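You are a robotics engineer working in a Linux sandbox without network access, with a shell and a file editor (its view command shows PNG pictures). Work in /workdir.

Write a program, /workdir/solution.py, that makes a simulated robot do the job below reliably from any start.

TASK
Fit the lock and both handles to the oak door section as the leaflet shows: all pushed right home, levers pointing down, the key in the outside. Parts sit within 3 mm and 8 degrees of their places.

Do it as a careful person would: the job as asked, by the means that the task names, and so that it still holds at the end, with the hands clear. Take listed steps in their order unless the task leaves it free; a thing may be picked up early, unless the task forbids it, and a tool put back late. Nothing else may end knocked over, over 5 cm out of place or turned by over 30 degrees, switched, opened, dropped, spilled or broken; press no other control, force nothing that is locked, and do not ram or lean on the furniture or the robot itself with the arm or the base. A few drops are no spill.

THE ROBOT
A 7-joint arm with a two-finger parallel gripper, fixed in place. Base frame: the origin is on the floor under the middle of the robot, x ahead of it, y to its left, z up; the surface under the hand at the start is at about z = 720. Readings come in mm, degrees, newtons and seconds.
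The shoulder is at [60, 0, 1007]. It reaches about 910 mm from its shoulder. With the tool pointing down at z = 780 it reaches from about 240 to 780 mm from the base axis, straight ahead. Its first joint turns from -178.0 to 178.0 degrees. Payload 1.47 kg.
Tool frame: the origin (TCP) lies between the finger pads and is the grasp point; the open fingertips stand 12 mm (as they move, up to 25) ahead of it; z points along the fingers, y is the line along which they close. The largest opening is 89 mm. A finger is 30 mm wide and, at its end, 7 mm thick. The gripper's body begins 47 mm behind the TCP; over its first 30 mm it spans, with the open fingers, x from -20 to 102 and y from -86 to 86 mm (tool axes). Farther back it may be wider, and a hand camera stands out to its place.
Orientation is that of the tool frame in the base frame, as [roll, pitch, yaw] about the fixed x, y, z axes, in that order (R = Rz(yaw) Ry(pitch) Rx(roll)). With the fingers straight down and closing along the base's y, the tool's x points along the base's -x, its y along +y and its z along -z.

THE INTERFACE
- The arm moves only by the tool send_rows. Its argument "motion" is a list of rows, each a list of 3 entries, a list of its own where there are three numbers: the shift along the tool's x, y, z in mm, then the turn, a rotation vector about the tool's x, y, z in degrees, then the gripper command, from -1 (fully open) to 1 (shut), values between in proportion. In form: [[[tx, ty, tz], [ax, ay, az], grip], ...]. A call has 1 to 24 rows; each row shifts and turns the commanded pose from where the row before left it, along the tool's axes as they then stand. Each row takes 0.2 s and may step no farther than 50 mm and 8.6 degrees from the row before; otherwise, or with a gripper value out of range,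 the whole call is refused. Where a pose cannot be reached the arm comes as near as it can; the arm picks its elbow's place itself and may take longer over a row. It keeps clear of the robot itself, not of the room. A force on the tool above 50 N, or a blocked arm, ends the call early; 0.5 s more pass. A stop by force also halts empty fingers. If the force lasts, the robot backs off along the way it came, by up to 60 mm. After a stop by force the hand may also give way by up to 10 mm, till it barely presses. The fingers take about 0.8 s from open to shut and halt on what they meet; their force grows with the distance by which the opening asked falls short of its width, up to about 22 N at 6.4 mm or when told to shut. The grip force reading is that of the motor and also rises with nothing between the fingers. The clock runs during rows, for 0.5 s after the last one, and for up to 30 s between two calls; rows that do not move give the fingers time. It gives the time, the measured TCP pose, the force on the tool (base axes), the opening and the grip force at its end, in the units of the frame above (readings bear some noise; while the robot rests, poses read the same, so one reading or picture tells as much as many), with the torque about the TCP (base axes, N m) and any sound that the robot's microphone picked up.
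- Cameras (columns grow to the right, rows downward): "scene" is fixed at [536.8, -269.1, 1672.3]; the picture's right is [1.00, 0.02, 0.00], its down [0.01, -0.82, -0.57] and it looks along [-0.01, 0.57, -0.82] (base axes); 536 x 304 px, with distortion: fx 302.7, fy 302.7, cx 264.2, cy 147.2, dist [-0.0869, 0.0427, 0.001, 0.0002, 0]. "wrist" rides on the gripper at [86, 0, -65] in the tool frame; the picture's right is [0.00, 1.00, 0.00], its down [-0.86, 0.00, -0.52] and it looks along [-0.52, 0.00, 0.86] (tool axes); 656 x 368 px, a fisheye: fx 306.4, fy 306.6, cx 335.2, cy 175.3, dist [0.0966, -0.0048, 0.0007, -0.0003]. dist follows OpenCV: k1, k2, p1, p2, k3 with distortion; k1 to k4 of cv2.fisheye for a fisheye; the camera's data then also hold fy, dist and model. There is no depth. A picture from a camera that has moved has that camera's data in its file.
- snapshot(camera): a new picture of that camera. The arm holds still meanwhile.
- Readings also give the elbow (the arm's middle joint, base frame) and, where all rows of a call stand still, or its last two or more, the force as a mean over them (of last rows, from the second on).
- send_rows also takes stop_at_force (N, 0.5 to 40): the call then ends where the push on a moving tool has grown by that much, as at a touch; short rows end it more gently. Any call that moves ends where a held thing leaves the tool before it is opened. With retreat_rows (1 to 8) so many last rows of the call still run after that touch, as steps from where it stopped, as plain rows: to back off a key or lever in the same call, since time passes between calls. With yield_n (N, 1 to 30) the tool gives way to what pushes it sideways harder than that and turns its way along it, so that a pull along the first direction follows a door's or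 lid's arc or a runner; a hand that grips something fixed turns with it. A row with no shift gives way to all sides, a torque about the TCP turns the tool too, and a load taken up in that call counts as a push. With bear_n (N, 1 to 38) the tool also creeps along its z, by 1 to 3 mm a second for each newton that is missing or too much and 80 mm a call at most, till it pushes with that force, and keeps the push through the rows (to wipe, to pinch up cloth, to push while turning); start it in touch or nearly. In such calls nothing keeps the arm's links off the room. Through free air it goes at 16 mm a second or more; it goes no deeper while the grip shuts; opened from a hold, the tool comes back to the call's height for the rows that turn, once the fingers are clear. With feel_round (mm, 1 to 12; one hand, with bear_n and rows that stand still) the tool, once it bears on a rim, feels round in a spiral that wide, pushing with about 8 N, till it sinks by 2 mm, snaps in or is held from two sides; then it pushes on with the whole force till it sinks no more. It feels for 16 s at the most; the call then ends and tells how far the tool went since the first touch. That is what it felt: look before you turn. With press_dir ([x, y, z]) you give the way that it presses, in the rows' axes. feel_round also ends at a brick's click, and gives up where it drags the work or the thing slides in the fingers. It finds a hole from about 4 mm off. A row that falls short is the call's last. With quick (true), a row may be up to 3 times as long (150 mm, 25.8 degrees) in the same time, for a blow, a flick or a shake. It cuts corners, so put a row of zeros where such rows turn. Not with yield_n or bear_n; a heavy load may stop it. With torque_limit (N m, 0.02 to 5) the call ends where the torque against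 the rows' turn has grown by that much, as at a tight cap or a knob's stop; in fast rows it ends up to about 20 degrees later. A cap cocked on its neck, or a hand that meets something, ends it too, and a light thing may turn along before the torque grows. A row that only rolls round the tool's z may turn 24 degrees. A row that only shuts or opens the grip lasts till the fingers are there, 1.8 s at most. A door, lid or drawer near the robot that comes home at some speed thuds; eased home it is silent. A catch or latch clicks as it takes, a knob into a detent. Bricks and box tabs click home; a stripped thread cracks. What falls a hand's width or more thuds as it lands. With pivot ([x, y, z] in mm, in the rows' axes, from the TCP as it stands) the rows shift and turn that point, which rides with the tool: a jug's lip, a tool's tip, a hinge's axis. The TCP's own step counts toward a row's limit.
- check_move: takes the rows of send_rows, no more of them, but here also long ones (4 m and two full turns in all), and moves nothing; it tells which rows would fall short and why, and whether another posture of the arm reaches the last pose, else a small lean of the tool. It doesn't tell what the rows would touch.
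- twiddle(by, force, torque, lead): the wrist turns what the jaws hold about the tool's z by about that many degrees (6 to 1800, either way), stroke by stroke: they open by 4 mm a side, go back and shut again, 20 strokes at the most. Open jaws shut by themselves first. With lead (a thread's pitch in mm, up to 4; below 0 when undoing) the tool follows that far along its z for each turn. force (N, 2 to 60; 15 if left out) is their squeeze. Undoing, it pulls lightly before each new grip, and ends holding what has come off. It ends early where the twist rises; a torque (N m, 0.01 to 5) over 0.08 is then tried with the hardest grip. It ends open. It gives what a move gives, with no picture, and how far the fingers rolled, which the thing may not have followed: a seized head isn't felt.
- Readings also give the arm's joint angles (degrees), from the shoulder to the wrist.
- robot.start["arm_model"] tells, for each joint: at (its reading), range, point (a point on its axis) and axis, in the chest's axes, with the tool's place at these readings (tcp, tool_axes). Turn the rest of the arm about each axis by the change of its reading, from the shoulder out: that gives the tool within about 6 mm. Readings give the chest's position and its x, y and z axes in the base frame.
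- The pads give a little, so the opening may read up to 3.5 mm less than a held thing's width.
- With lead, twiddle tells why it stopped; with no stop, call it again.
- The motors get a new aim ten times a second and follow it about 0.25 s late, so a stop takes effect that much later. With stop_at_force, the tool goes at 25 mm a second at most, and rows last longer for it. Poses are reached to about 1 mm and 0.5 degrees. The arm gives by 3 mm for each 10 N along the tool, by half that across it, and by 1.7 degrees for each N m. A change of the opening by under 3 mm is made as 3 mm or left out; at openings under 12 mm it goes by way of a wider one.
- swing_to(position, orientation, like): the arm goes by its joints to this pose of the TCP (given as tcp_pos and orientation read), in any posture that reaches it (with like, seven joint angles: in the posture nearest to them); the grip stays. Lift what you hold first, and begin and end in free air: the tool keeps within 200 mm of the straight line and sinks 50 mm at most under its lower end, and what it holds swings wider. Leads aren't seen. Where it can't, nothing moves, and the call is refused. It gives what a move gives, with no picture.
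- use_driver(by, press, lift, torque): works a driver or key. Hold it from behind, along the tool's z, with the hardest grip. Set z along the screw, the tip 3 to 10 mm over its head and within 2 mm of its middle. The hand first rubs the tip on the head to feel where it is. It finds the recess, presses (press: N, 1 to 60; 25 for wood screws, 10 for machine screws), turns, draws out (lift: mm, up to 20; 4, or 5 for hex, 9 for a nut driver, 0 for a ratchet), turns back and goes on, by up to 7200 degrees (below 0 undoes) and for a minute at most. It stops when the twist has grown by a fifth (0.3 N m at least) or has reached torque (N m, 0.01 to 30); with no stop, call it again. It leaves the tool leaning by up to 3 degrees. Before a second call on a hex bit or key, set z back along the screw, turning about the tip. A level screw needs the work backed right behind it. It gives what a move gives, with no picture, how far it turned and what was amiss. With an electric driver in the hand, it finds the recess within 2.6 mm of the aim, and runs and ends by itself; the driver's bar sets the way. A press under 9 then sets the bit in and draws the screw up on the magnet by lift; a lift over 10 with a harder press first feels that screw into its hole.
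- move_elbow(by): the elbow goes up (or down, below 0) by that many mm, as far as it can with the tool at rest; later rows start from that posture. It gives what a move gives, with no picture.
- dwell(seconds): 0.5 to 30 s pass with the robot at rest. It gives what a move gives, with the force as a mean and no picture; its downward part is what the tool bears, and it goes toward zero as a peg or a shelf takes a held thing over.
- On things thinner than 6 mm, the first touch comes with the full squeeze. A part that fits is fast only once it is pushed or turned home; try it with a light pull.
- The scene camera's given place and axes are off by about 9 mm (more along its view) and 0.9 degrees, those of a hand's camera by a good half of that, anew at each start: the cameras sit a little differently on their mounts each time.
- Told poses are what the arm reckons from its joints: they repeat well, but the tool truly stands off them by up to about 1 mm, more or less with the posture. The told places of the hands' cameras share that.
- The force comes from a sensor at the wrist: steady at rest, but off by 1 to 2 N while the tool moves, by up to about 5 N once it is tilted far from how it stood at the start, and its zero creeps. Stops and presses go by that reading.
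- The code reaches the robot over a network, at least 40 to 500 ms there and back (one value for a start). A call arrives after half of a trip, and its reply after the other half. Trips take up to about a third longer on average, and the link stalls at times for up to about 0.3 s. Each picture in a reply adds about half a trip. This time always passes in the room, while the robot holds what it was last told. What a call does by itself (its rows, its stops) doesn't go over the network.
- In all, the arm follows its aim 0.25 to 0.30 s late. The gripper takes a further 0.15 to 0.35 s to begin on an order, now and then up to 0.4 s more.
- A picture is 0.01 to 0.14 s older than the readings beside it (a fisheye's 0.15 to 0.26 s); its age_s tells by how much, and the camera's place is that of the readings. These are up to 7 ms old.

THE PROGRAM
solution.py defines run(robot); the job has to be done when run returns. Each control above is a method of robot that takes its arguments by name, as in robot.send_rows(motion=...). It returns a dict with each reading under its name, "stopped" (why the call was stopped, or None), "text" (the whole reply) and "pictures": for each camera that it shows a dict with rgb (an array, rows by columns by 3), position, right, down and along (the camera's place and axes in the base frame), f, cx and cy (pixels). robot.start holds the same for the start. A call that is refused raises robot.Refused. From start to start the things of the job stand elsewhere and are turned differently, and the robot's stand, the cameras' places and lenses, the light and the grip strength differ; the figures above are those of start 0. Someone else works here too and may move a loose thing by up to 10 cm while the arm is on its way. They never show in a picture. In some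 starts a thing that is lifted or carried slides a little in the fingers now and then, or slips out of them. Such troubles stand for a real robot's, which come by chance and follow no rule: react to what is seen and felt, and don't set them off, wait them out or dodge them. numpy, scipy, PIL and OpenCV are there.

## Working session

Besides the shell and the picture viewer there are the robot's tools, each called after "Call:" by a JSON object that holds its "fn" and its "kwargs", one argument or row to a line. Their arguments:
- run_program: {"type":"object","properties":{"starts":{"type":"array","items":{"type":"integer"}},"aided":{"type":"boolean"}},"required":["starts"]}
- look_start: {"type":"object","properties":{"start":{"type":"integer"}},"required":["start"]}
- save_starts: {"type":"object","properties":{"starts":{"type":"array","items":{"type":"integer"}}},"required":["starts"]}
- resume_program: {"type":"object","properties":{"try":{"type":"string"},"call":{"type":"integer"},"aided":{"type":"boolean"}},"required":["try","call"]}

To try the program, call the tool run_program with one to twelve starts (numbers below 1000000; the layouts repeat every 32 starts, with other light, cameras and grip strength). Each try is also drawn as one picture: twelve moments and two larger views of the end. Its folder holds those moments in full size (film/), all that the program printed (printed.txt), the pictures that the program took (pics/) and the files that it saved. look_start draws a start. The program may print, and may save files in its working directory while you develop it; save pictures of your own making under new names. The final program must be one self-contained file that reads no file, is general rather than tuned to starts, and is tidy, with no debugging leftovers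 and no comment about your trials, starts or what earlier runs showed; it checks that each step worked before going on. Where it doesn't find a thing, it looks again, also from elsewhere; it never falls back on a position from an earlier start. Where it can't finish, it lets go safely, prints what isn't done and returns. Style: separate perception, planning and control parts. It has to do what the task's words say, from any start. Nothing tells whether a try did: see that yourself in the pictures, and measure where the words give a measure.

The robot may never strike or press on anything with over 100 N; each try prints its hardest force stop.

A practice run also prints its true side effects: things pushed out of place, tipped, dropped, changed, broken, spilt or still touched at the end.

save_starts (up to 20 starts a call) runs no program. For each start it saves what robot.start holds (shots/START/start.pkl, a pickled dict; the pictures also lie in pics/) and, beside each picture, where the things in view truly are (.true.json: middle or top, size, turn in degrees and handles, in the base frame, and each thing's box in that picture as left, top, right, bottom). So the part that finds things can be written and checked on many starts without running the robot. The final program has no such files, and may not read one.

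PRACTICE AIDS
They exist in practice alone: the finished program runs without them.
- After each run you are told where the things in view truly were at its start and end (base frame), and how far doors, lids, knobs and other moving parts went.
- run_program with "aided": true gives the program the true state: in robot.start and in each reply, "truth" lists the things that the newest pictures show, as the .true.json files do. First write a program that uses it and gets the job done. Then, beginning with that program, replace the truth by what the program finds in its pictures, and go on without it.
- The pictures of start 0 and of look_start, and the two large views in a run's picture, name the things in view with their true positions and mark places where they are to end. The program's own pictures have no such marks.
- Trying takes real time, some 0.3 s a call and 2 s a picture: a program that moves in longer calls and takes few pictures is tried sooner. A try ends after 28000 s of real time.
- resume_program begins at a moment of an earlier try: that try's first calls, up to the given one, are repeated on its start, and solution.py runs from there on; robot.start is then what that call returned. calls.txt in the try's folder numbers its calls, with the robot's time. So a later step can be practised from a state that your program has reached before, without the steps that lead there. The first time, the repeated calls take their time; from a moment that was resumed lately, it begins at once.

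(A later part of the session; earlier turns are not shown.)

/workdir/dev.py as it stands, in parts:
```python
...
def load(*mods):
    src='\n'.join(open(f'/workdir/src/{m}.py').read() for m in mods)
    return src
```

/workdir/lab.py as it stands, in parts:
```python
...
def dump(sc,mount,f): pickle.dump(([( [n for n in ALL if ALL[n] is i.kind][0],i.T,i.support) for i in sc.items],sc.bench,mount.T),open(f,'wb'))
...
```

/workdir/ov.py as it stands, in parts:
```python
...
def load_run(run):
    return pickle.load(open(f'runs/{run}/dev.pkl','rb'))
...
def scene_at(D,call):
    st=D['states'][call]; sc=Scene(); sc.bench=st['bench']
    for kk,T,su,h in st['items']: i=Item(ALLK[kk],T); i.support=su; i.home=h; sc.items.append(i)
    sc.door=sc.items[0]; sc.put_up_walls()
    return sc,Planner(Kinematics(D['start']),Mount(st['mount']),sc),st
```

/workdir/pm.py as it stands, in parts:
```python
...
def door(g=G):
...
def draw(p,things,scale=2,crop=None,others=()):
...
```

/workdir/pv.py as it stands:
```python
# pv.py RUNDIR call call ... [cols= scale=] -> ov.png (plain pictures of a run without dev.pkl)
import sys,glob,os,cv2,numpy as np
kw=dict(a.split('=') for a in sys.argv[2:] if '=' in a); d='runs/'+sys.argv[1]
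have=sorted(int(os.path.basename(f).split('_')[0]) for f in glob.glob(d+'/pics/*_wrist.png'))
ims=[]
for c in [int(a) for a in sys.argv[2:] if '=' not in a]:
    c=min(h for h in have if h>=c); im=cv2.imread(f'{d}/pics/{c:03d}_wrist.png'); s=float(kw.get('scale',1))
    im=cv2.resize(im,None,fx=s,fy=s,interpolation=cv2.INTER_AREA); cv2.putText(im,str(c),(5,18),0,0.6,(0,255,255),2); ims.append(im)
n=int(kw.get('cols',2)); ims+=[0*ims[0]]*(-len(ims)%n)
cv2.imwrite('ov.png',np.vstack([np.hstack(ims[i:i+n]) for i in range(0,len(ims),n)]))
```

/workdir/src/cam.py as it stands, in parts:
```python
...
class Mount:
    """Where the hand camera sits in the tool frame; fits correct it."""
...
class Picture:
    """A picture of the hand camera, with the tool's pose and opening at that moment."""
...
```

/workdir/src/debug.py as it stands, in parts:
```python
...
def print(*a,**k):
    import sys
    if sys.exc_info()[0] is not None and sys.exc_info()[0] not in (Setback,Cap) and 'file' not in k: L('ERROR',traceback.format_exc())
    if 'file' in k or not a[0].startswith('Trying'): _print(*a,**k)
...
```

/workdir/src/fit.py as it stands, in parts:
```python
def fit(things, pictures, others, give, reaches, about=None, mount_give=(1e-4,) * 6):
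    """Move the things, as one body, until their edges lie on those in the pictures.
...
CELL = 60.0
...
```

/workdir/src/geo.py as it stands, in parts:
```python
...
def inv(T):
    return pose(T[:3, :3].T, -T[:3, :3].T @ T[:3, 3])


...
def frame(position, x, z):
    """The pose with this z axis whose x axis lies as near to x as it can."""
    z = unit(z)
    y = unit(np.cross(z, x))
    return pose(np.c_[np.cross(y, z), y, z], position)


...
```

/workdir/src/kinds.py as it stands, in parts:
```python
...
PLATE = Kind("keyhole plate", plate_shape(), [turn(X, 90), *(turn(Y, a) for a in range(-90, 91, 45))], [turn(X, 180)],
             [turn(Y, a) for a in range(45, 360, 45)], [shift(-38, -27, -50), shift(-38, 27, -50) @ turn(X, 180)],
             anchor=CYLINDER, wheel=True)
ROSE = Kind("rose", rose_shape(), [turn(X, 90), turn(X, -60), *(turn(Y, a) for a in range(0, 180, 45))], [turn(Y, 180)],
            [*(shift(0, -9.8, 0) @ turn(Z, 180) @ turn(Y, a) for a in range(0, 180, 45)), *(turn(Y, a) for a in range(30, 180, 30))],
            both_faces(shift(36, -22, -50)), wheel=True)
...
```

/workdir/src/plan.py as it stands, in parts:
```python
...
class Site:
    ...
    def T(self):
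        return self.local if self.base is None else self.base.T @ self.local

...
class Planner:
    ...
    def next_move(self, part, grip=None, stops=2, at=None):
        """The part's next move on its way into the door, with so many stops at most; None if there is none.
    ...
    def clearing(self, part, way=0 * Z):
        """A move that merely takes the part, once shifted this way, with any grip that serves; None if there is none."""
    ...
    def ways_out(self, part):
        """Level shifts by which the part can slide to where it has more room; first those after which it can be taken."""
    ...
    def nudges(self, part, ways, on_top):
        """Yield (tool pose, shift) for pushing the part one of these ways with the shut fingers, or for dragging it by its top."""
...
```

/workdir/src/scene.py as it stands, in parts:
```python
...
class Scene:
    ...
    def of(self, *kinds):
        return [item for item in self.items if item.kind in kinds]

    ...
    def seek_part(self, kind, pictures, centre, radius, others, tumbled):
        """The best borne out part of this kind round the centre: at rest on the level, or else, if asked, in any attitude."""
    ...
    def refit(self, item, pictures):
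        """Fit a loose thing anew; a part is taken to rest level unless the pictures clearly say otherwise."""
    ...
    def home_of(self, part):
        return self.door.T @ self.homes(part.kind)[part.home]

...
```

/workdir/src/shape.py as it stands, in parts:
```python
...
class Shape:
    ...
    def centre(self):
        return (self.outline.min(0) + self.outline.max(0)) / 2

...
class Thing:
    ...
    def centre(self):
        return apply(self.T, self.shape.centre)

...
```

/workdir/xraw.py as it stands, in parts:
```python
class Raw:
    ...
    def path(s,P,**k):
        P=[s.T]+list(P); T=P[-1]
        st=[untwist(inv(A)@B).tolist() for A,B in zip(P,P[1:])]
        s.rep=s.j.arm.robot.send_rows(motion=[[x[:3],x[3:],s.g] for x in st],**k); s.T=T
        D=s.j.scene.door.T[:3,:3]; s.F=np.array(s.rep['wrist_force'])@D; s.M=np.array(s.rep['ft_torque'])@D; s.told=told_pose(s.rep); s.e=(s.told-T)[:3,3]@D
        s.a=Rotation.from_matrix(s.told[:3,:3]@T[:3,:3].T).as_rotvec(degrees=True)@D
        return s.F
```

```bash
cd /workdir && python3 pv.py 060_start211 1131 1135 1137 1141 1146 1149 1153 1157 1101 cols=3 scale=0.7; cp ov.png a.png; sed -n 1,83p src/kinds.py; sed -n 95,151p src/grips.py; grep -n "def door\|DOOR" -A12 src/models.py | head -60
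```

```text
class Kind:
    """A kind of thing: its shape, how it may lie, and where it belongs in the door.

    twins are turns that leave the shape as it is, doubts are moves after which it looks much the same.
    A part goes in along entry, in its own frame, on or into its anchor; a through part may go either way.
    A wheel can stand anywhere on its rim.
    """

    def __init__(self, name, shape, attitudes=(np.eye(4),), twins=(), doubts=(), homes=(), holders=None,
                 entry=Y, anchor=None, through=False, wheel=False):
        self.name, self.shape, self.attitudes, self.doubts, self.homes = name, shape, attitudes, doubts, homes
        self.twins, self.holders = [np.eye(4), *twins], holders or {}
        self.entry, self.anchor, self.through, self.wheel = entry, anchor, through, wheel

    @cached_property
    def rests(self):
        return resting(self.shape, self.attitudes, np.clip(600 / self.shape.radius, 5, 15))

    @cached_property
    def tumbles(self):
        """Poses in which the thing touches a level top in any attitude at all."""
        ups = [up for up in VIEW_DIRECTIONS if all(apply(twin, up) @ (3, 2, 9) <= up @ (3, 2, 9) + 1 for twin in self.twins)]
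        return resting(self.shape, [inv(frame((0, 0, 0), X, up)) for up in ups], 15)

    def levelled(self, T):
        """The poses near T in which the thing rests as it does on a level top or in a holder."""
        ups = np.array([twin[:3, :3] @ attitude[2, :3] for attitude in (*self.attitudes, np.eye(4)) for twin in self.twins])
        if self.wheel:
            ups = np.r_[ups[np.abs(ups[:, 1]) > 0.1], [unit(T[2, :3] * (1, 0, 1))]]
        swings = np.cross(np.unique(ups[ups @ T[2, :3] > 0.96].round(4), axis=0), T[2, :3])
        return [T @ shift(self.shape.centre) @ twist([0, 0, 0, *np.degrees(swing)]) @ shift(-self.shape.centre) for swing in swings]


def both_faces(home):
    """A home on the door's outside, and the one opposite."""
    return [home, shift(home[:3, 3] * (1, -1, 1)) @ turn(Z, 180)]


def either_way(axis, *lengths):
    return [shift(sign * length * axis) for length in lengths for sign in (-1, 1)]


def common_holders(row):
    """Poses, on a board, of parts in the holders that both boards have."""
    return {LEVER: [shift(-105, row, 115) @ turn(Z, a) @ shift(0, 46.6, 0) for a in range(0, 360, 15)],
            PLATE: [shift(20, row, 25.4) @ turn(Z, a) for a in (0, 180)],
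            ROSE: [shift(110, row, 25.4) @ turn(Z, a) @ shift(0, 4.9, 0) for a in (0, 180)]}


LOCK = Kind("lock", lock_shape(), [np.eye(4), turn(X, 86.5), turn(X, -86.5)], doubts=[turn(Z, 180)], homes=[np.eye(4)], entry=-Z)
CYLINDER = Kind("cylinder", cylinder_shape(), [turn(Y, -8), turn(X, 90)], [turn(X, 180)], homes=[shift(-30, 0, -50)], through=True)
SPINDLE = Kind("spindle", spindle_shape(), doubts=either_way(Y, 5), homes=[shift(36, 0, -50)], through=True,
               twins=[turn(Z, a) @ turn(Y, b) for a in (0, 180) for b in (0, 90, 180, 270)][1:])
PLATE = Kind("keyhole plate", plate_shape(), [turn(X, 90), *(turn(Y, a) for a in range(-90, 91, 45))], [turn(X, 180)],
             [turn(Y, a) for a in range(45, 360, 45)], [shift(-38, -27, -50), shift(-38, 27, -50) @ turn(X, 180)],
             anchor=CYLINDER, wheel=True)
ROSE = Kind("rose", rose_shape(), [turn(X, 90), turn(X, -60), *(turn(Y, a) for a in range(0, 180, 45))], [turn(Y, 180)],
            [*(shift(0, -9.8, 0) @ turn(Z, 180) @ turn(Y, a) for a in range(0, 180, 45)), *(turn(Y, a) for a in range(30, 180, 30))],
            both_faces(shift(36, -22, -50)), wheel=True)
PEGS = add_pegs(Shape(2.5))
LOOK_ALIKES = {PLATE: (ROSE, shift(0, 4.9, 0)), ROSE: (PLATE, shift(0, -4.9, 0))}
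LEVER = Kind("lever", lever_shape(), [turn(Y, 90), turn(Y, -90)], homes=both_faces(shift(36, -32, -50)),
             doubts=[*either_way(Y, 7), *either_way(Z, 7, 15), *(shift(-46.6 * Y) @ turn(Z, a) @ shift(46.6 * Y) for a in range(45, 360, 45))],
             anchor=SPINDLE)
KEY = Kind("key", key_shape(), twins=[turn(Y, 180)], homes=[shift(-32, -33, -50)], anchor=CYLINDER)
PARTS = LOCK, LEVER, CYLINDER, SPINDLE, KEY, PLATE, ROSE       # the easiest to tell apart come first
REMOVABLE = PLATE, ROSE, KEY                                   # a lever would draw the spindle out with it

DOOR = Kind("door", door_shape(), doubts=[turn(Z, 180), *either_way(X, 12, 24)])
BOARDS = (Kind("lock board", lock_board_shape(), doubts=[turn(Z, 180)],
               holders={**common_holders(-45), LOCK: [shift(30, 50, 74) @ turn(Z, a) for a in (0, 180)]}),
          Kind("cylinder board", cylinder_board_shape(), doubts=[turn(Z, 180)],
               holders={**common_holders(45), CYLINDER: [shift(48.1, -40, 22.8)], SPINDLE: [shift(115, -30, 18.4)],
                        KEY: [shift(-35, -26.7, 18.6)]}))
LEAFLETS = tuple(Kind("leaflet", leaflet_shape(*size), doubts=either_way(Y, 12, 25)) for size in ((235, 236), (193, 265)))


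class Item(Thing):
    """A thing of a known kind: how well pictures bear it out, its home once it is fitted, and the grips and moves that failed on it."""

    def __init__(self, kind, T):
        super().__init__(kind.shape, T)
        self.kind, self.support, self.home, self.failed, self.setbacks = kind, 0.0, None, [], 0
    for roll in np.arange(0, 360, FACET / 2):
        closing, approach = apply(turn(Y, roll), [X, -Z])
        contact, on_facets = Contact((0, middle, 0), closing, Y, 9.7, 49.4, False), roll % FACET == 0
        yield from contact.grips(approach, range(-60, 61, 15), (-11.5, -9, 0, 9, 11.5), (4, 7), 0.5 * (not on_facets), on_facets)
        for face in (Y, -Y):
            yield from contact.grips(face, [0], [0], [3.6], exact=False)
            yield from contact.corner_grips(face, (-36, -30, -24, -15, 15, 24, 30, 36), 3.6, 1 - 0.5 * on_facets, on_facets)
        yield from Contact(middle * Y - 17 * approach, Y, closing, 20, 9.7, True).grips(approach, (-30, 0, 30), [0], [4], ODD, False)


def lever_grips():
    for y in (-40, -36, -44):
        yield from Contact((0, y, 0), X, Y, 36, 18.6, True).grips(-Z, range(-30, 31, 10), [0], (20, 12), abs(y + 40) / 20)
    for z, face, roll in itertools.product((-40, -32, -50, -62), (0, 180), (0, -8, 8, -16, 16, -28, 28)):
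        closing, approach = apply(turn(Z, face + roll), [Y, -X])
        contact, cost = Contact((0, -46.6, z), closing, Z, 60, 18.2, False), abs(z + 40) / 20 + abs(roll) / 40
        yield from contact.grips(approach, [0], [0], (6, 4), cost, False)
        for dip in (7.6, 6.2):
            yield from contact.corner_grips(approach, (-45, -38, -31, -24, -15, 15), dip, cost + (7.6 - dip) / 3, False)
    for roll in range(0, 360, 20):
        closing, approach = apply(turn(Z, roll), [Y, -X])
        for z in (-30, -65, -100):
            yield from Contact((0, -46.6, z), closing, Z, 28, 18.2, False).grips(approach, range(-90, 91, 30), [0], [5], ODD, False)
        closing, approach = apply(turn(Y, roll), [X, -Z])
        yield from Contact((0, -16, 0), closing, Y, 30, 18.6, False).grips(approach, range(-90, 91, 30), [0], [5], ODD, False)


def key_grips():
    for approach in (Z, -Z):
        yield from Contact((0, -13.5, 0), X, Y, 16, 24.8, True).grips(approach, range(-30, 31, 10), (-5, 5), (2.5, 7))
        yield from Contact((0, -0.7, 0), Y, X, 8, 52.2, True).grips(approach, (-20, 0, 20), (-9, 0, 9), [2.5], ODD, False)
    for closing, approach, width in ((X, Z, 24.8), (Z, X, 7.8)):
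        contact = Contact((0, -13.5, 0), closing, Y, 16, width, True)
        yield from contact.grips(approach, range(0, 360, 20), (-12, 0, 12), (2.5, 5), ODD, False)


class Fitting:
    """How a kind of part is put into the door.

    It first meets something when depth short of home. It is let go from least_short to most_short from home, and
    pushed on, with the fingers open by straddle, at its back. Its leading end lies front ahead of its
    origin and reaches down by sole; if that end is a pair of pegs, they stand so far to either side.
    """

    def __init__(self, grips, depth, shorts, back, front=0.0, sole=0.0, straddle=0, pegs=0.0):
        self.grips, self.depth, (self.least_short, self.most_short), self.back = list(grips), depth, shorts, np.array(back, float)
        self.front, self.sole, self.straddle, self.pegs = front, sole, straddle, pegs


FITTINGS = {LOCK: Fitting(lock_grips(), 74, (10, 34), (12, 0, 0)),
            CYLINDER: Fitting(cylinder_grips(), 55, (0, 16), (-8, -33, 0), 33, 8.5),
            SPINDLE: Fitting(spindle_grips(), 77, (20, 44), (0, -55, 0), 55, 4),
            PLATE: Fitting(disc_grips(0), 11, (0, 3), (0, -5, 0), 5, 25, 41),
            ROSE: Fitting(disc_grips(-4.9), 33, (0, 4), (0, -10, 0), 12.5, 2.75, 28, 19.2),
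            LEVER: Fitting(lever_grips(), 23, (0, 3), (0, -58.3, 0), 0, 9.5),
            KEY: Fitting(key_grips(), 25.4, (9, 11), (0, -26.9, 0), 25.4, 1)}
STEPS = (LOCK,), (CYLINDER, SPINDLE), (PLATE, ROSE), (LEVER,), (KEY,)      # the leaflet's order
8:DOOR_HEIGHT = 190.0                 # from the bench to the door's upper edge
9-
10-
11-def fingertip(opening):
12-    """How far the fingertips stand ahead of the TCP; they swing on an arc."""
13-    return np.sqrt(55.0 ** 2 - (opening / 2 - 9) ** 2) - 30
14-
15-
16-def add_fingers(shape, opening):
17-    tip, pad = fingertip(opening), opening / 2
18-    for side in (-1, 1):
19-        shape.box(-15, 15, side * pad, side * (pad + 7.5), tip - 42, tip, edges=False)
20-        shape.box(-10.5, 10.5, side * (pad + 3), side * (pad + 13), tip - 42, tip - 11, edges=False)
--
47:def door_shape():
48-    """Origin on the upper edge; x towards the spindle's end, y from the outside to the inside."""
49-    shape = Shape(5).tint(YELLOW, (-110, 0, -20), (110, 0, -20), 16)
50:    shape.box(-135, 135, -64.8, 64.8, -DOOR_HEIGHT, -179.5).box(-120, 120, -22, 22, -180, -115, edges=False)
51-    shape.box(-119.7, 119.7, -22.1, 22.1, -115.2, 0).mark(rectangle(-95.5, 95.5, -11.2, 11.2), 0)
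52-    for side in (-1, 1):
53-        for outline in (arc((36, -50), 8.7), arc((17, -50), 3.25), arc((55, -50), 3.25), keyhole((-30, -50), 9.2, -55.3, 5.75)):
54-            shape.mark(outline, side * 22.1, ALONG_Y, 2.5)
55-        shape.mark(rectangle(-65.3, 5.3, -106.5, -88), side * 22.1, ALONG_Y)
56-        gusset = np.array([[22.1, -89.9], [31.9, -89.9], [60.5, -179.5], [22.1, -179.5]]) * (side, 1)
57-        shape.prism(gusset, 89.7, 112.2, ALONG_X).prism(gusset, -112.2, -89.7, ALONG_X)
58-    return shape
59-
60-
61-def board_shape(row):
62-    """A parts board with a lever block and two disc slots in a row at this y; origin on its top."""
```

View /workdir/a.png

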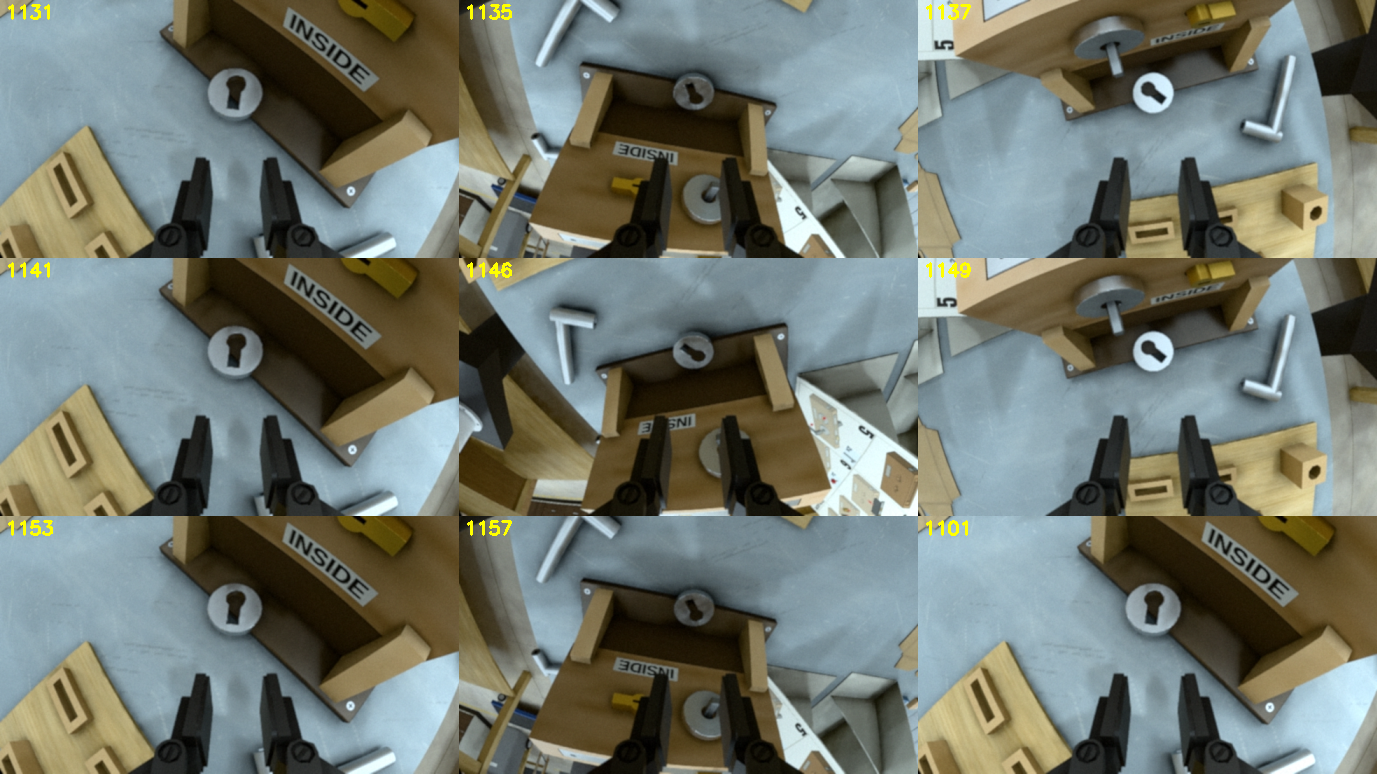

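```bash
cd /workdir && cat dev.py; cat t95.py | head -30; sed -n 1,94p src/grips.py; sed -n 16,46p src/models.py; python3 - <<'E'
import pickle
D=pickle.load(open('runs/053_start147/dev.pkl','rb'))
for c,s in D['states'].items(): print(c,[ (k,h) for k,T,_,h in s['items'] if h is not None])
E
```

```text
import pickle,json,sys,glob,os
def load(*mods):
    src='\n'.join(open(f'/workdir/src/{m}.py').read() for m in mods)
    return src
from ov import *
D=load_run("055_start130"); sc,pl,st=scene_at(D,1221)
part=[i for i in sc.items if i.kind is LEVER and i.home is None][0]
print(untwist(inv(sc.door.T@LEVER.homes[1])@part.T))
site=pl.entered(part); print(site and site.home)
ob=pl.obstacles(part); lifts=pl.lifts(part,ob); print(lifts)
print([(i.kind.name,i.home,round(i.support,2)) for i in sc.items])
grips=pl.grips(part); costs=pl.grip_costs(part,grips); order=np.argsort(costs)[:6]
for k in order:
    g=grips[k]; tool=part.T@g.tool
    s=pl.stance(tool,part,g.width,g.width+np.array([16,9,5]),ob)
    print(k,costs[k],pl.postures([tool])[1],s and s.cost,[round(pl.gap(raised(tool,sh*l),g.width,ob,5),1) for l in lifts for sh in (.3,.6,1)])
print(pl.clearing(part))
# =============================================================================
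# Planning: ways to hold each kind of part, and how it goes into the door
# =============================================================================

PAD_HALF = 15.0
ODD = 3.0                           # the cost of grips that are meant for parts in odd places
FEELS = [(0, 0, 0), (0.7, 0, 0), (-0.7, 0, 0), (0, 0.7, 0), (0, -0.7, 0), (0, 0, 2), (0, 0, -2),
         (1.4, 0, 0), (-1.4, 0, 0), (1.0, 1.0, 0), (-1.0, -1.0, 0), (1.0, -1.0, 0), (-1.0, 1.0, 0)]     # sideways, upwards, roll
GROPES = [(0, 0, 0), (1.6, 0, 0), (-1.6, 0, 0), (3.3, 0, 0), (-3.3, 0, 0),
          (0.9, 1.6, 0), (-0.9, -1.6, 0), (-0.9, 1.6, 0), (0.9, -1.6, 0)]                               # likewise, for a holder


class Contact:
    """Where the pads touch a part: along a line on either side of a point, on flat or on round faces."""

    def __init__(self, point, closing, line, length, width, flat):
        self.point, self.closing, self.line = np.array(point, float), closing, line
        self.length, self.width, self.flat = length, width, flat

    def grips(self, approach, leans, offsets, depths, cost=0.0, exact=True):
        """Grips whose pads cover enough of the line: turned about the closing axis, moved sideways, and more or less deep."""
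        spots = np.linspace(-0.5, 0.5, 21)[:, None] * self.length * self.line
        spots = spots + np.array([-1, 1])[:, None, None] * (0 if self.flat else 2.5) * np.cross(self.closing, self.line)
        for lean, offset, depth in itertools.product(leans, offsets, depths):
            ahead = apply(turn(self.closing, lean), approach)
            side = unit(np.cross(self.closing, ahead))
            covered = np.all((np.abs(spots @ side - offset) < PAD_HALF - 0.5) & (spots @ ahead < depth - 0.3), 0)
            cover = covered.mean() * self.length / min(self.length, 24)
            place = self.point + offset * side - (fingertip(self.width) - depth) * ahead
            for sign in (1, -1) if cover > 0.55 else ():
                yield Grip(self, frame(place, sign * side, ahead), cost + 2 * max(0, 1 - cover) + max(0, 7 - depth) / 15, exact)

    def corner_grips(self, approach, leans, dip, cost=0.0, exact=True):
        """Leaning grips for a part that lies flat: the pads' lowest corner goes no deeper than dip."""
        for lean in leans:
            ahead = apply(turn(self.closing, lean), approach)
            side = unit(np.cross(self.closing, ahead))
            corner = dip * approach + np.sign(lean) * np.cross(self.closing, approach) * -1.2
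            place = self.point + corner - np.sign(side @ approach) * PAD_HALF * side - fingertip(self.width) * ahead
            for sign in (1, -1):
                yield Grip(self, frame(place, sign * side, ahead), cost + abs(lean) / 60, exact)

    def seated(self, held):
        """The part's pose in the tool frame once the pads have centred and squared it."""
        axis = held[:3, :3] @ (self.closing if self.flat else self.line)
        square = np.sign(axis[1]) * Y if self.flat else unit(axis * (1, 0, 1))
        point, swing = apply(held, self.point), np.cross(axis, square)
        return shift(point * (1, 0, 1)) @ turn(unit(swing), np.degrees(np.linalg.norm(swing))) @ shift(-point) @ held


class Grip:
    """The tool's pose in a part's frame. Only exact grips serve to fit the part; the others just move it."""

    def __init__(self, contact, tool, cost=0.0, exact=True):
        self.contact, self.tool, self.cost, self.exact, self.width = contact, tool, cost, exact, contact.width


def lock_grips():
    for x in (0, -15, 12):
        yield from Contact((x, 0, -1.2), Y, X, 60, 22, True).grips(-Z, range(-45, 46, 15), [0], [8], abs(x) / 30)
        for skew in (-35, -28, -21, -14, -7, 7, 14, 21, 28, 35):
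            closing, approach = apply(turn(X, skew), [Y, -Z])
            yield from Contact((x, 0, -1.2), closing, X, 60, 22, False).grips(approach, range(-30, 31, 15), [0], [max(8, abs(skew) / 3.7)],
                                                                              abs(x) / 30 + abs(skew) / 8, False)
        for approach in (Y, -Y):
            yield from Contact((x, 0, -37), Z, X, 60, 74, True).grips(approach, range(-24, 25, 12), [0], (0.5, 2, 4), abs(x) / 30, False)
    for x in (-50, 0, 50):
        yield from Contact((x, 0, -55), Y, X, 40, 13, True).grips(Z, range(-90, 91, 30), [0], [8], ODD, False)
        yield from Contact((1.5 * x, 0, -1.2), Y, X, 36, 22, True).grips(-Z, range(-90, 91, 30), [0], [8], ODD, False)
        for approach in (Y, -Y):
            yield from Contact((x, 0, -37), Z, X, 40, 74, True).grips(approach, range(-90, 91, 30), [0], (2, 4), ODD, False)


def cylinder_grips():
    for side, end, roll in itertools.product((-1, 1), (-1, 1), (0, -8, 8)):
        closing, approach = apply(turn(Y, roll), [X, side * Z])
        contact = Contact((-8.2, end * 22.8, 0), closing, Y, 20, 32.8, False)
        yield from contact.grips(approach, range(-30, 31, 10), (-7, -4.5, 0, 4.5, 7), (3, 4.5, 6), abs(roll) / 8)
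        yield from contact.grips(approach, (-90, -65, -45, 45, 65, 90), [0], [4], ODD, False)
    for y in (-20, 0, 20):
        yield from Contact((0, y, 0), Z, Y, 24, 16.5, False).grips(X, range(0, 360, 30), [0], [5], ODD, False)
    yield from Contact((-8, 0, 0), Y, X, 30, 65.6, True).grips(Z, range(0, 360, 30), [0], [3], ODD, False)


def spindle_grips():
    for roll in (0, 90, 180, 270):
        closing, approach = apply(turn(Y, roll), [X, -Z])
        yield from Contact((0, 0, 0), closing, Y, 60, 7.8, True).grips(approach, range(-33, 34, 11), [0], (2.5, 7))
        for y in (-42, -22, 22, 42):
            yield from Contact((0, y, 0), closing, Y, 24, 7.8, True).grips(approach, range(-90, 91, 18), [0], (2.5, 5), ODD, False)


def disc_grips(middle):
    """The rim has facets; held on their corners, a disc may turn."""
def add_fingers(shape, opening):
    tip, pad = fingertip(opening), opening / 2
    for side in (-1, 1):
        shape.box(-15, 15, side * pad, side * (pad + 7.5), tip - 42, tip, edges=False)
        shape.box(-10.5, 10.5, side * (pad + 3), side * (pad + 13), tip - 42, tip - 11, edges=False)
        link = np.array([[pad + 3, tip - 44], [pad + 21, tip - 38], [pad + 50, tip - 68], [pad + 50, tip - 88], [10, -85]])
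        shape.prism(link * (side, 1), -15, 15, ALONG_X, edges=False)
    return shape


@lru_cache(maxsize=None)
def fingers_shape(opening):
    return add_fingers(Shape(), opening)


@lru_cache(maxsize=None)
def hand_shape(opening):
    """The whole hand; all but the fingers is some mm oversize."""
    shape = add_fingers(Shape(), opening)
    shape.box(-25, 25, -57, 57, -85, -44, edges=False).box(-42, 42, -54, 54, -160, -80, edges=False)
    shape.box(-63, -30, -30, 30, -130, -80, edges=False)
    shape.prism(arc((0, 0), 48, count=9)[:-1], -300, -160, edges=False)
    return shape.prism([[30, -142], [121, -113], [121, -57], [67, -57], [30, -112]], -20, 20, ALONG_Y, edges=False)


def keyhole(centre, radius, end, half):
    """The profile of a lock cylinder, its stem towards -x."""
    neck = np.degrees(np.arcsin(half / radius))
    return np.r_[arc(centre, radius, neck - 180, 180 - neck), [[end, centre[1] + half], [end, centre[1] - half]]]


39 []
98 [(5, 0)]
160 [(7, 0), (5, 0)]
205 [(7, 0), (5, 0)]
270 [(7, 0), (8, 0), (5, 0)]
302 [(7, 0), (8, 0), (5, 0)]
372 [(7, 0), (8, 0), (10, 1), (5, 0)]
442 [(10, 0), (7, 0), (8, 0), (10, 1), (5, 0)]
489 [(10, 0), (7, 0), (8, 0), (10, 1), (5, 0)]
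509 [(10, 0), (7, 0), (8, 0), (10, 1), (5, 0)]
542 [(10, 0), (7, 0), (8, 0), (10, 1), (5, 0)]
576 [(10, 0), (7, 0), (8, 0), (10, 1), (5, 0)]
648 [(10, 0), (7, 0), (8, 0), (10, 1), (5, 0), (11, 0)]
680 [(10, 0), (7, 0), (8, 0), (10, 1), (5, 0), (11, 0)]
745 [(10, 0), (7, 0), (8, 0), (10, 1), (5, 0), (11, 1), (11, 0)]
794 [(10, 0), (7, 0), (8, 0), (10, 1), (5, 0), (11, 1), (11, 0)]
841 [(10, 0), (7, 0), (8, 0), (10, 1), (5, 0), (11, 1), (11, 0)]
921 [(10, 0), (7, 0), (8, 0), (10, 1), (5, 0), (6, 0), (11, 1), (11, 0)]
996 [(10, 0), (7, 0), (8, 0), (10, 1), (5, 0), (6, 0), (6, 1), (11, 1), (11, 0)]
```

```bash
cd /workdir && cat ov.py | head -50; cat > t96.py <<'E'
from ov import *
import json,time
D=load_run("053_start147"); sc,pl,st=scene_at(D,576)
print(sc.door.T.round(1))
for i in sc.items: print(i.kind.name,i.home,i.centre.round())
E
python3 t96.py; sed -n 1,110p src/cam.py
```

```text
from lab import *
from PIL import Image
kw_off=os.environ.get("OFF",0)
ALLK=(DOOR,)+BOARDS+LEAFLETS+PARTS
def load_run(run):
    return pickle.load(open(f'runs/{run}/dev.pkl','rb'))
def shot(run,D,call,after=True):
    """picture at this call, scene as of the next picture (after) or before"""
    k=[s['call'] for s in D['shots']].index(call); s=D['shots'][k]
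    st=D['shots'][k+1]['state'] if after and k+1<len(D['shots']) else s['state']
    sc=Scene()
    for kk,T,su,h in st['items']: i=Item(ALLK[kk],T); i.support=su; i.home=h; sc.items.append(i)
    sc.door=sc.items[0] if sc.items else None
    f=sorted(glob.glob(f'runs/{run}/pics/*_wrist.png'),key=lambda n:int(os.path.basename(n).split('_')[0])); f=f[len(f)-len(D['shots'])+k-int(kw_off):]
    p=Picture(dict(s,rgb=np.array(Image.open(f[0]).convert('RGB'))),s['T'],s['width'],Mount(st['mount']))
    part=None
    if s['held']:
        h=D['shots'][k+1]['held'] if after and k+1<len(D['shots']) and D['shots'][k+1]['held'] else s['held']
        part=sc.items[h[0]]; part.T=s['T']@h[1]
    return p,sc,part,s
if __name__=='__main__':
    run=sys.argv[1]; D=load_run(run); kw=dict(a.split('=') for a in sys.argv[2:] if '=' in a); ims=[]
    for c in [int(a) for a in sys.argv[2:] if '=' not in a]:
        p,sc,part,s=shot(run,D,c,kw.get('after','1')=='1')
        crop=eval(kw.get('crop','None'))
        ims.append(draw(p,[] if 'plain' in kw else sc.items,float(kw.get('scale',1)),crop,label=c))
    n=int(kw.get('cols',2)); ims+=[0*ims[0]]*(-len(ims)%n)
    cv2.imwrite('ov.png',np.vstack([np.hstack(ims[i:i+n]) for i in range(0,len(ims),n)]))
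def scene_at(D,call):
    st=D['states'][call]; sc=Scene(); sc.bench=st['bench']
    for kk,T,su,h in st['items']: i=Item(ALLK[kk],T); i.support=su; i.home=h; sc.items.append(i)
    sc.door=sc.items[0]; sc.put_up_walls()
    return sc,Planner(Kinematics(D['start']),Mount(st['mount']),sc),st
[[  0.7  -0.7   0.  512. ]
 [  0.7   0.7  -0.  364.3]
 [  0.    0.    1.  910.7]
 [  0.    0.    0.    1. ]]
door None [512. 364. 816.]
cylinder board None [711. 126. 753.]
lock board None [274. 545. 753.]
leaflet None [141. 780. 837.]
leaflet None [856. 370. 857.]
keyhole plate 0 [504. 318. 861.]
cylinder 0 [486. 337. 861.]
spindle 0 [537. 390. 861.]
key None [700.  84. 748.]
keyhole plate 1 [466. 356. 861.]
lock 0 [512. 364. 880.]
lever None [337. 335. 730.]
lever None [468. 151. 730.]
rose None [471. 648. 744.]
rose None [399. 435. 745.]
# =============================================================================
# Perception: pictures, and fitting shapes to the edges in them
# =============================================================================

EDGE_WAYS = 8                       # edges are sorted into so many directions
JITTERS = np.array([step for step in itertools.product(np.arange(-1.5, 1.6, 0.75), repeat=2) if np.hypot(*step) < 1.8])    # pixels
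BORDER = 100                        # blank pixels round the maps of edges


class Mount:
    """Where the hand camera sits in the tool frame; fits correct it."""

    def __init__(self, T):
        self.T = T


class Picture:
    """A picture of the hand camera, with the tool's pose and opening at that moment."""

    def __init__(self, data, tool, opening, mount):
        self.rgb, self.tool, self.mount, self.side_weight = data["rgb"], tool, mount, 1.0
        self.blinds = [Thing(fingers_shape(round(opening)), tool)]
        self.focal, self.centre = np.array([data["f"], data["fy"]]), np.array([data["cx"], data["cy"]])
        self.distortion = [float(k) for k in data["dist"]]
        self.size = np.array(self.rgb.shape[1::-1])
        opponent = np.array([[0.33, 0.34, 0.33], [0.8, -0.8, 0], [0.45, 0.45, -0.9]], np.float32)
        tones = self.rgb.astype(np.float32) @ opponent.T
        self.tones = cv2.GaussianBlur(tones * np.float32(140 / np.percentile(tones[..., 0], 75)), (0, 0), 0.6)
        self.explain([])

    def move_to(self, tool):
        self.tool, self.blinds = tool, [Thing(blind.shape, tool @ inv(self.tool) @ blind.T) for blind in self.blinds]

    def in_tool_frame(self, things):
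        """The same picture with the tool at the origin; the things hide in it what they hid.

        From so near, a polished rod shows what it mirrors rather than its sides, so those count for less.
        """
        twin = copy.copy(self)
        twin.blinds, twin.side_weight = [*self.blinds, *things], 0.22
        twin.move_to(np.eye(4))
        return twin

    @property
    def camera(self):
        return self.tool @ self.mount.T

    @property
    def eye(self):
        return self.camera[:3, 3]

    def pixels(self, local):
        """Pixels of points that are given in the camera's frame."""
        off_axis = np.hypot(local[..., 0], local[..., 1]) + 1e-9
        angle = np.arctan2(off_axis, local[..., 2])
        (k1, k2, k3, k4), square = self.distortion, angle * angle
        radius = angle * (1 + square * (k1 + square * (k2 + square * (k3 + square * k4))))
        return local[..., :2] * (radius / off_axis)[..., None] * self.focal + self.centre

    def project(self, points):
        return self.pixels(apply(inv(self.camera), points))

    def sample(self, pixels):
        pixels = np.ascontiguousarray(pixels, np.float32)
        return cv2.remap(self.tones, pixels, None, cv2.INTER_LINEAR, borderMode=cv2.BORDER_REPLICATE)

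    def visible(self, points, things):
        """Which points are in the picture, with neither the fingers nor one of the things before them."""
        pixels = self.project(points)
        seen = np.all((pixels >= 3) & (pixels <= self.size - 4), -1)
        things, eye = [*self.blinds, *things], self.eye
        towards = np.array([thing.centre for thing in things]) - eye
        near = (unit(points[seen] - eye) @ towards.T) ** 2 > (towards ** 2).sum(1) - [thing.shape.radius ** 2 for thing in things]
        for thing in itertools.compress(things, near.any(0)):
            seen[seen] = ~thing.hides(eye, points[seen])
        return seen

    def explain(self, things, backdrops=()):
        """From now on, searches pass over these things; of the backdrops, and of large flat tops, just over the edges."""
        self.free, self.maps = np.ones(self.rgb.shape[:2], np.uint8), {}
        for thing in [*self.blinds, *things]:
            for solid in thing.shape.solids if thing not in backdrops else ():
                outline = apply(inv(self.camera) @ thing.T, solid.outline)
                flat_top = thing.shape.radius > 150 and np.ptp(solid.corners[:, 2]) < 30
                if not flat_top and outline[:, 2].min() > 5:
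                    cv2.fillConvexPoly(self.free, cv2.convexHull(self.pixels(outline).astype(np.int32)), 0)
            points = apply(thing.T, thing.shape.points)
            for u, v in self.project(points[self.visible(points, [thing])]).astype(int):
                cv2.circle(self.free, (u, v), 2, 0, -1)
        self.free = cv2.erode(self.free, np.ones((5, 5)))

    def evidence(self, scale):
        """Maps, shrunk by scale: of unexplained edges in each direction, and of how ill each colour suits."""
        if scale not in self.maps:
            tones, free = (cv2.resize(image, None, fx=1 / scale, fy=1 / scale, interpolation=cv2.INTER_AREA)
                           for image in (self.tones, self.free.astype(np.float32)))
            gx, gy = (cv2.Scharr(tones, -1, *way, scale=1 / 16) for way in ((1, 0), (0, 1)))
            doubled = ((gy - 1j * gx) ** 2).sum(2) / (np.abs(tones[..., 0]) / 120 + 0.15)
            strength = free ** 2 * np.abs(doubled) / (np.abs(doubled) + 14.0 ** 2)
            layers = [strength * np.cos(np.angle(doubled) - 2 * np.pi * k / EDGE_WAYS).clip(0) ** 2 for k in range(EDGE_WAYS)]
            layers = np.array([cv2.GaussianBlur(cv2.dilate(layer, np.ones((3, 3))), (0, 0), 0.8) for layer in layers])
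            layers = np.r_[layers - 0.8 * layers.mean(0), -2 * free * np.moveaxis(colour_misfit(tones), -1, 0)]
            self.maps[scale] = np.pad((60 * layers).astype(np.int8), ((0, 0), (BORDER, BORDER), (BORDER, BORDER)))
        return self.maps[scale]


def colour_misfit(tones):
    """From 0 to 1, how ill these tones suit GREY, YELLOW and RED."""
    red, yellow = (tones[..., k] / (tones[..., 0] + 15) for k in (1, 2))
    return np.stack([(yellow - 0.25) / 0.2, (0.3 - yellow) / 0.15, (0.45 - red) / 0.2], -1).clip(0, 1)
```

```bash
cd /workdir && cat > t96.py <<'E'
from ov import *
import json,time
D=load_run("053_start147"); sc,pl,st=scene_at(D,576)
def rawpic(run,n,mount,width=58):
    j=json.load(open(f'runs/{run}/pics/{n:03d}_wrist.json'))
    cam=frame(j['position'],j['right'],j['along'])
    return Picture(dict(j,rgb=np.array(Image.open(f'runs/{run}/pics/{n:03d}_wrist.png').convert('RGB'))),cam@inv(mount.T),width,mount)
if __name__=='__main__':
    plate=[i for i in sc.of(PLATE) if i.home==1][0]; plate.home=None
    for k,r in enumerate(sc.of(ROSE)): r.home=k; r.T=sc.home_of(r)
    m=Mount(st['mount'].copy())
    P=[rawpic('060_start211',n,m) for n in (1131,1135,1137,1146)]
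    fit([sc.door],P,[],(0.1,0.1,0.1,.01,.01,.01),(10,6,4,2.5,2),mount_give=(6,6,6,1,1,1))
    sc.items.remove(plate)
    f=sc.seek_part(PLATE,P,np.array([479,417,737.]),CELL,sc.items,True); sc.items.append(f)
    sc.refit(f,P)
    print(f.support,(inv(sc.foot)@f.T).round(2))
    pickle.dump(f.T,open('p211.pkl','wb'))
    t=time.time(); print('next',pl.next_move(f),time.time()-t)
    t=time.time(); print('clear',pl.clearing(f),time.time()-t)
    t=time.time(); ways=pl.ways_out(f); print(len(ways),[w.round() for w in ways[:6]],time.time()-t)
    for top in (False,True): t=time.time(); print(top,len(list(itertools.islice(pl.nudges(f,ways,top),2))),time.time()-t)
    cv2.imwrite('ov.png',np.vstack([np.hstack([draw(p,[f,sc.door],1,None,label=0) for p in P[i:i+2]]) for i in (0,2)]))
E
python3 t96.py
```

```text
0.5759925298633698 [[ 0.57  0.   -0.82 13.48]
 [-0.82  0.   -0.57 61.48]
 [ 0.    1.    0.   16.81]
 [ 0.    0.    0.    1.  ]]
next <lab.Move object at 0x7f7fac8b7820> 3.3827943801879883
clear <lab.Move object at 0x7f7fc2ded6d0> 0.6672427654266357
20 [array([-14.,  79.,   0.]), array([-40.,  69.,   0.]), array([-61.,  51.,   0.]), array([-75.,  27.,   0.]), array([-113.,   41.,    0.]), array([-80.,   0.,   0.])] 7.3397650718688965
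False 2 3.9484517574310303
True 2 0.3356764316558838
```

```bash
cd /workdir && python3 pv.py 060_start211 $(ls runs/060_start211/pics/*_wrist.png | sed 's/.*\///;s/_.*//' | sort -n | awk '$1>=705 && $1<=1030 {print $1+0}' | awk 'NR%2==1') cols=7 scale=0.33; cp ov.png a.png; ls runs/060_start217/pics/*_wrist.png | sed 's/.*\///;s/_.*//' | sort -n | tail -175 | tr '\n' ' '; awk '$2>2050 && $2<2130' runs/060_start217/calls.txt | head -3;  awk '$2>2600 && $2<2630' runs/060_start217/calls.txt | head -3
```

```text
873 875 886 888 901 909 911 914 916 921 923 925 930 932 934 937 939 941 943 951 953 955 960 962 964 967 969 972 974 983 985 987 991 993 995 998 1000 1003 1017 1019 1032 1040 1042 1046 1048 1050 1055 1057 1059 1062 1064 1068 1087 1089 1102 1110 1112 1118 1120 1122 1125 1127 1134 1136 1138 1141 1143 1147 1149 1162 1165 1170 1175 1177 1181 1183 1185 1188 1190 1195 1197 1210 1212 1214 1219 1221 1223 1226 1228 1236 1238 1240 1242 1245 1247 1251 1254 1256 1258 1262 1264 1266 1269 1271 1273 1283 1285 1305 1313 1315 1318 1320 1325 1327 1329 1331 1333 1335 1337 1339 1341 1343 1345 1347 1349 1352 1354 1359 1362 1364 1366 1368 1370 1372 1374 1376 1378 1381 1383 1387 1394 1401 1404 1409 1411 1417 1424 1426 1431 1434 1441 1443 1448 1453 1455 1460 1466 1473 1475 1480 1483 1490 1492 1497 1502 1504 1509 1515 1522 1524 1529 1532 1539 1541 1546 1026 2050.8 s send_rows
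1027 2055.6 s send_rows
1028 2060.5 s send_rows
1288 2614.4 s swing_to
1289 2615.9 s swing_to
1290 2616.1 s snapshot
```

View /workdir/a.png

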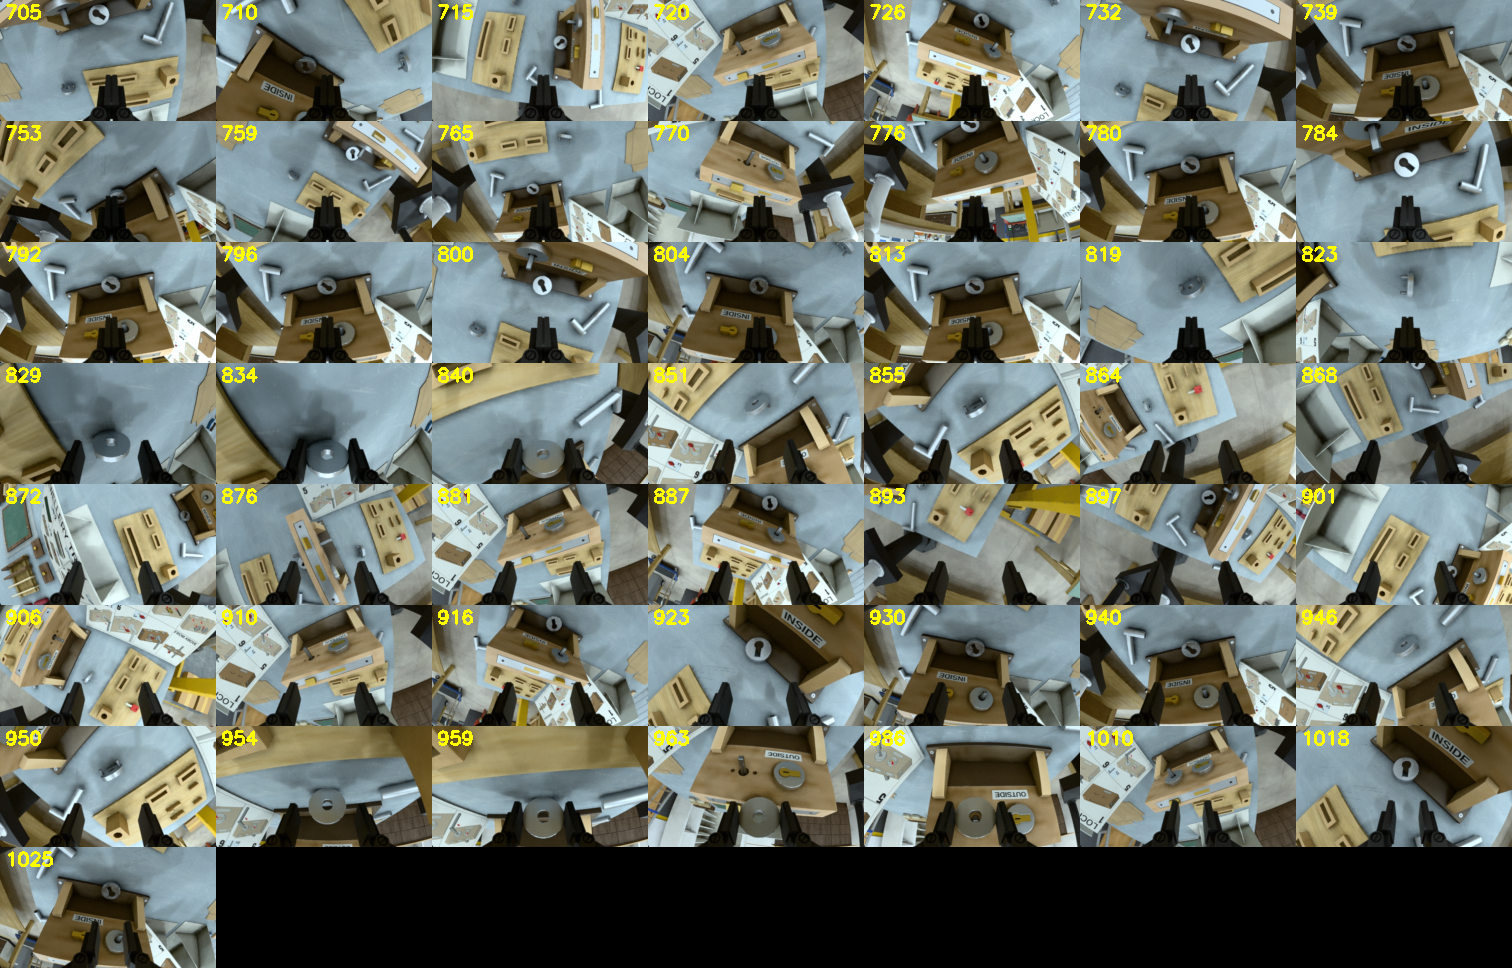

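```bash
cd /workdir && python3 pv.py 060_start217 $(ls runs/060_start217/pics/*_wrist.png | sed 's/.*\///;s/_.*//' | sort -n | awk '$1>=1236 && $1<=1400 {print $1+0}' ) cols=7 scale=0.33; cp ov.png a.png; python3 - <<'E'
import json,glob,os
for f in sorted(glob.glob('/workdir/runs/060_start217/pics/*_wrist.json'),key=lambda n:int(os.path.basename(n).split('_')[0])):
    n=int(os.path.basename(f).split('_')[0])
    if 1315<=n<=1365: j=json.load(open(f)); print(n,j['position'],j['along'])
E
```

```text
1315 [556.7, -325.5, 995.4] [-0.402, 0.75, -0.5253]
1318 [409.3, -16.0, 1055.9] [0.2718, -0.5868, -0.7628]
1320 [555.4, 17.0, 996.2] [-0.3991, -0.7502, -0.5271]
1325 [665.2, -577.9, 982.3] [-0.049, 0.0285, -0.9984]
1327 [665.1, -578.0, 982.5] [-0.049, 0.0283, -0.9984]
1329 [665.1, -578.0, 982.5] [-0.049, 0.0283, -0.9984]
1331 [437.4, -483.1, 1108.0] [-0.3453, 0.1566, -0.9254]
1333 [437.8, -264.8, 1107.6] [-0.3459, 0.158, -0.9249]
1335 [496.2, -51.2, 1101.0] [-0.4712, 0.2168, -0.855]
1337 [437.6, 195.9, 1108.8] [-0.3471, 0.1581, -0.9244]
1339 [422.9, 305.2, 1099.6] [0.2311, -0.1107, -0.9666]
1341 [536.5, 32.8, 1131.6] [-0.0556, 0.0236, -0.9982]
1343 [482.2, -181.5, 1107.0] [0.0892, -0.0445, -0.995]
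1345 [481.7, -402.5, 1106.3] [0.0901, -0.0378, -0.9952]
1347 [409.9, -293.5, 1055.1] [0.2767, 0.5867, -0.7611]
1349 [555.6, -325.1, 995.7] [-0.3972, 0.7521, -0.5259]
1352 [408.7, -15.9, 1054.7] [0.2752, -0.5864, -0.7617]
1354 [555.2, 16.4, 995.5] [-0.4009, -0.7512, -0.5243]
1359 [436.6, -503.3, 1107.1] [-0.3447, -0.1576, -0.9254]
1362 [436.6, -284.0, 1108.1] [-0.3441, -0.1602, -0.9252]
1364 [495.0, -16.4, 1100.7] [-0.4735, -0.2218, -0.8524]
```

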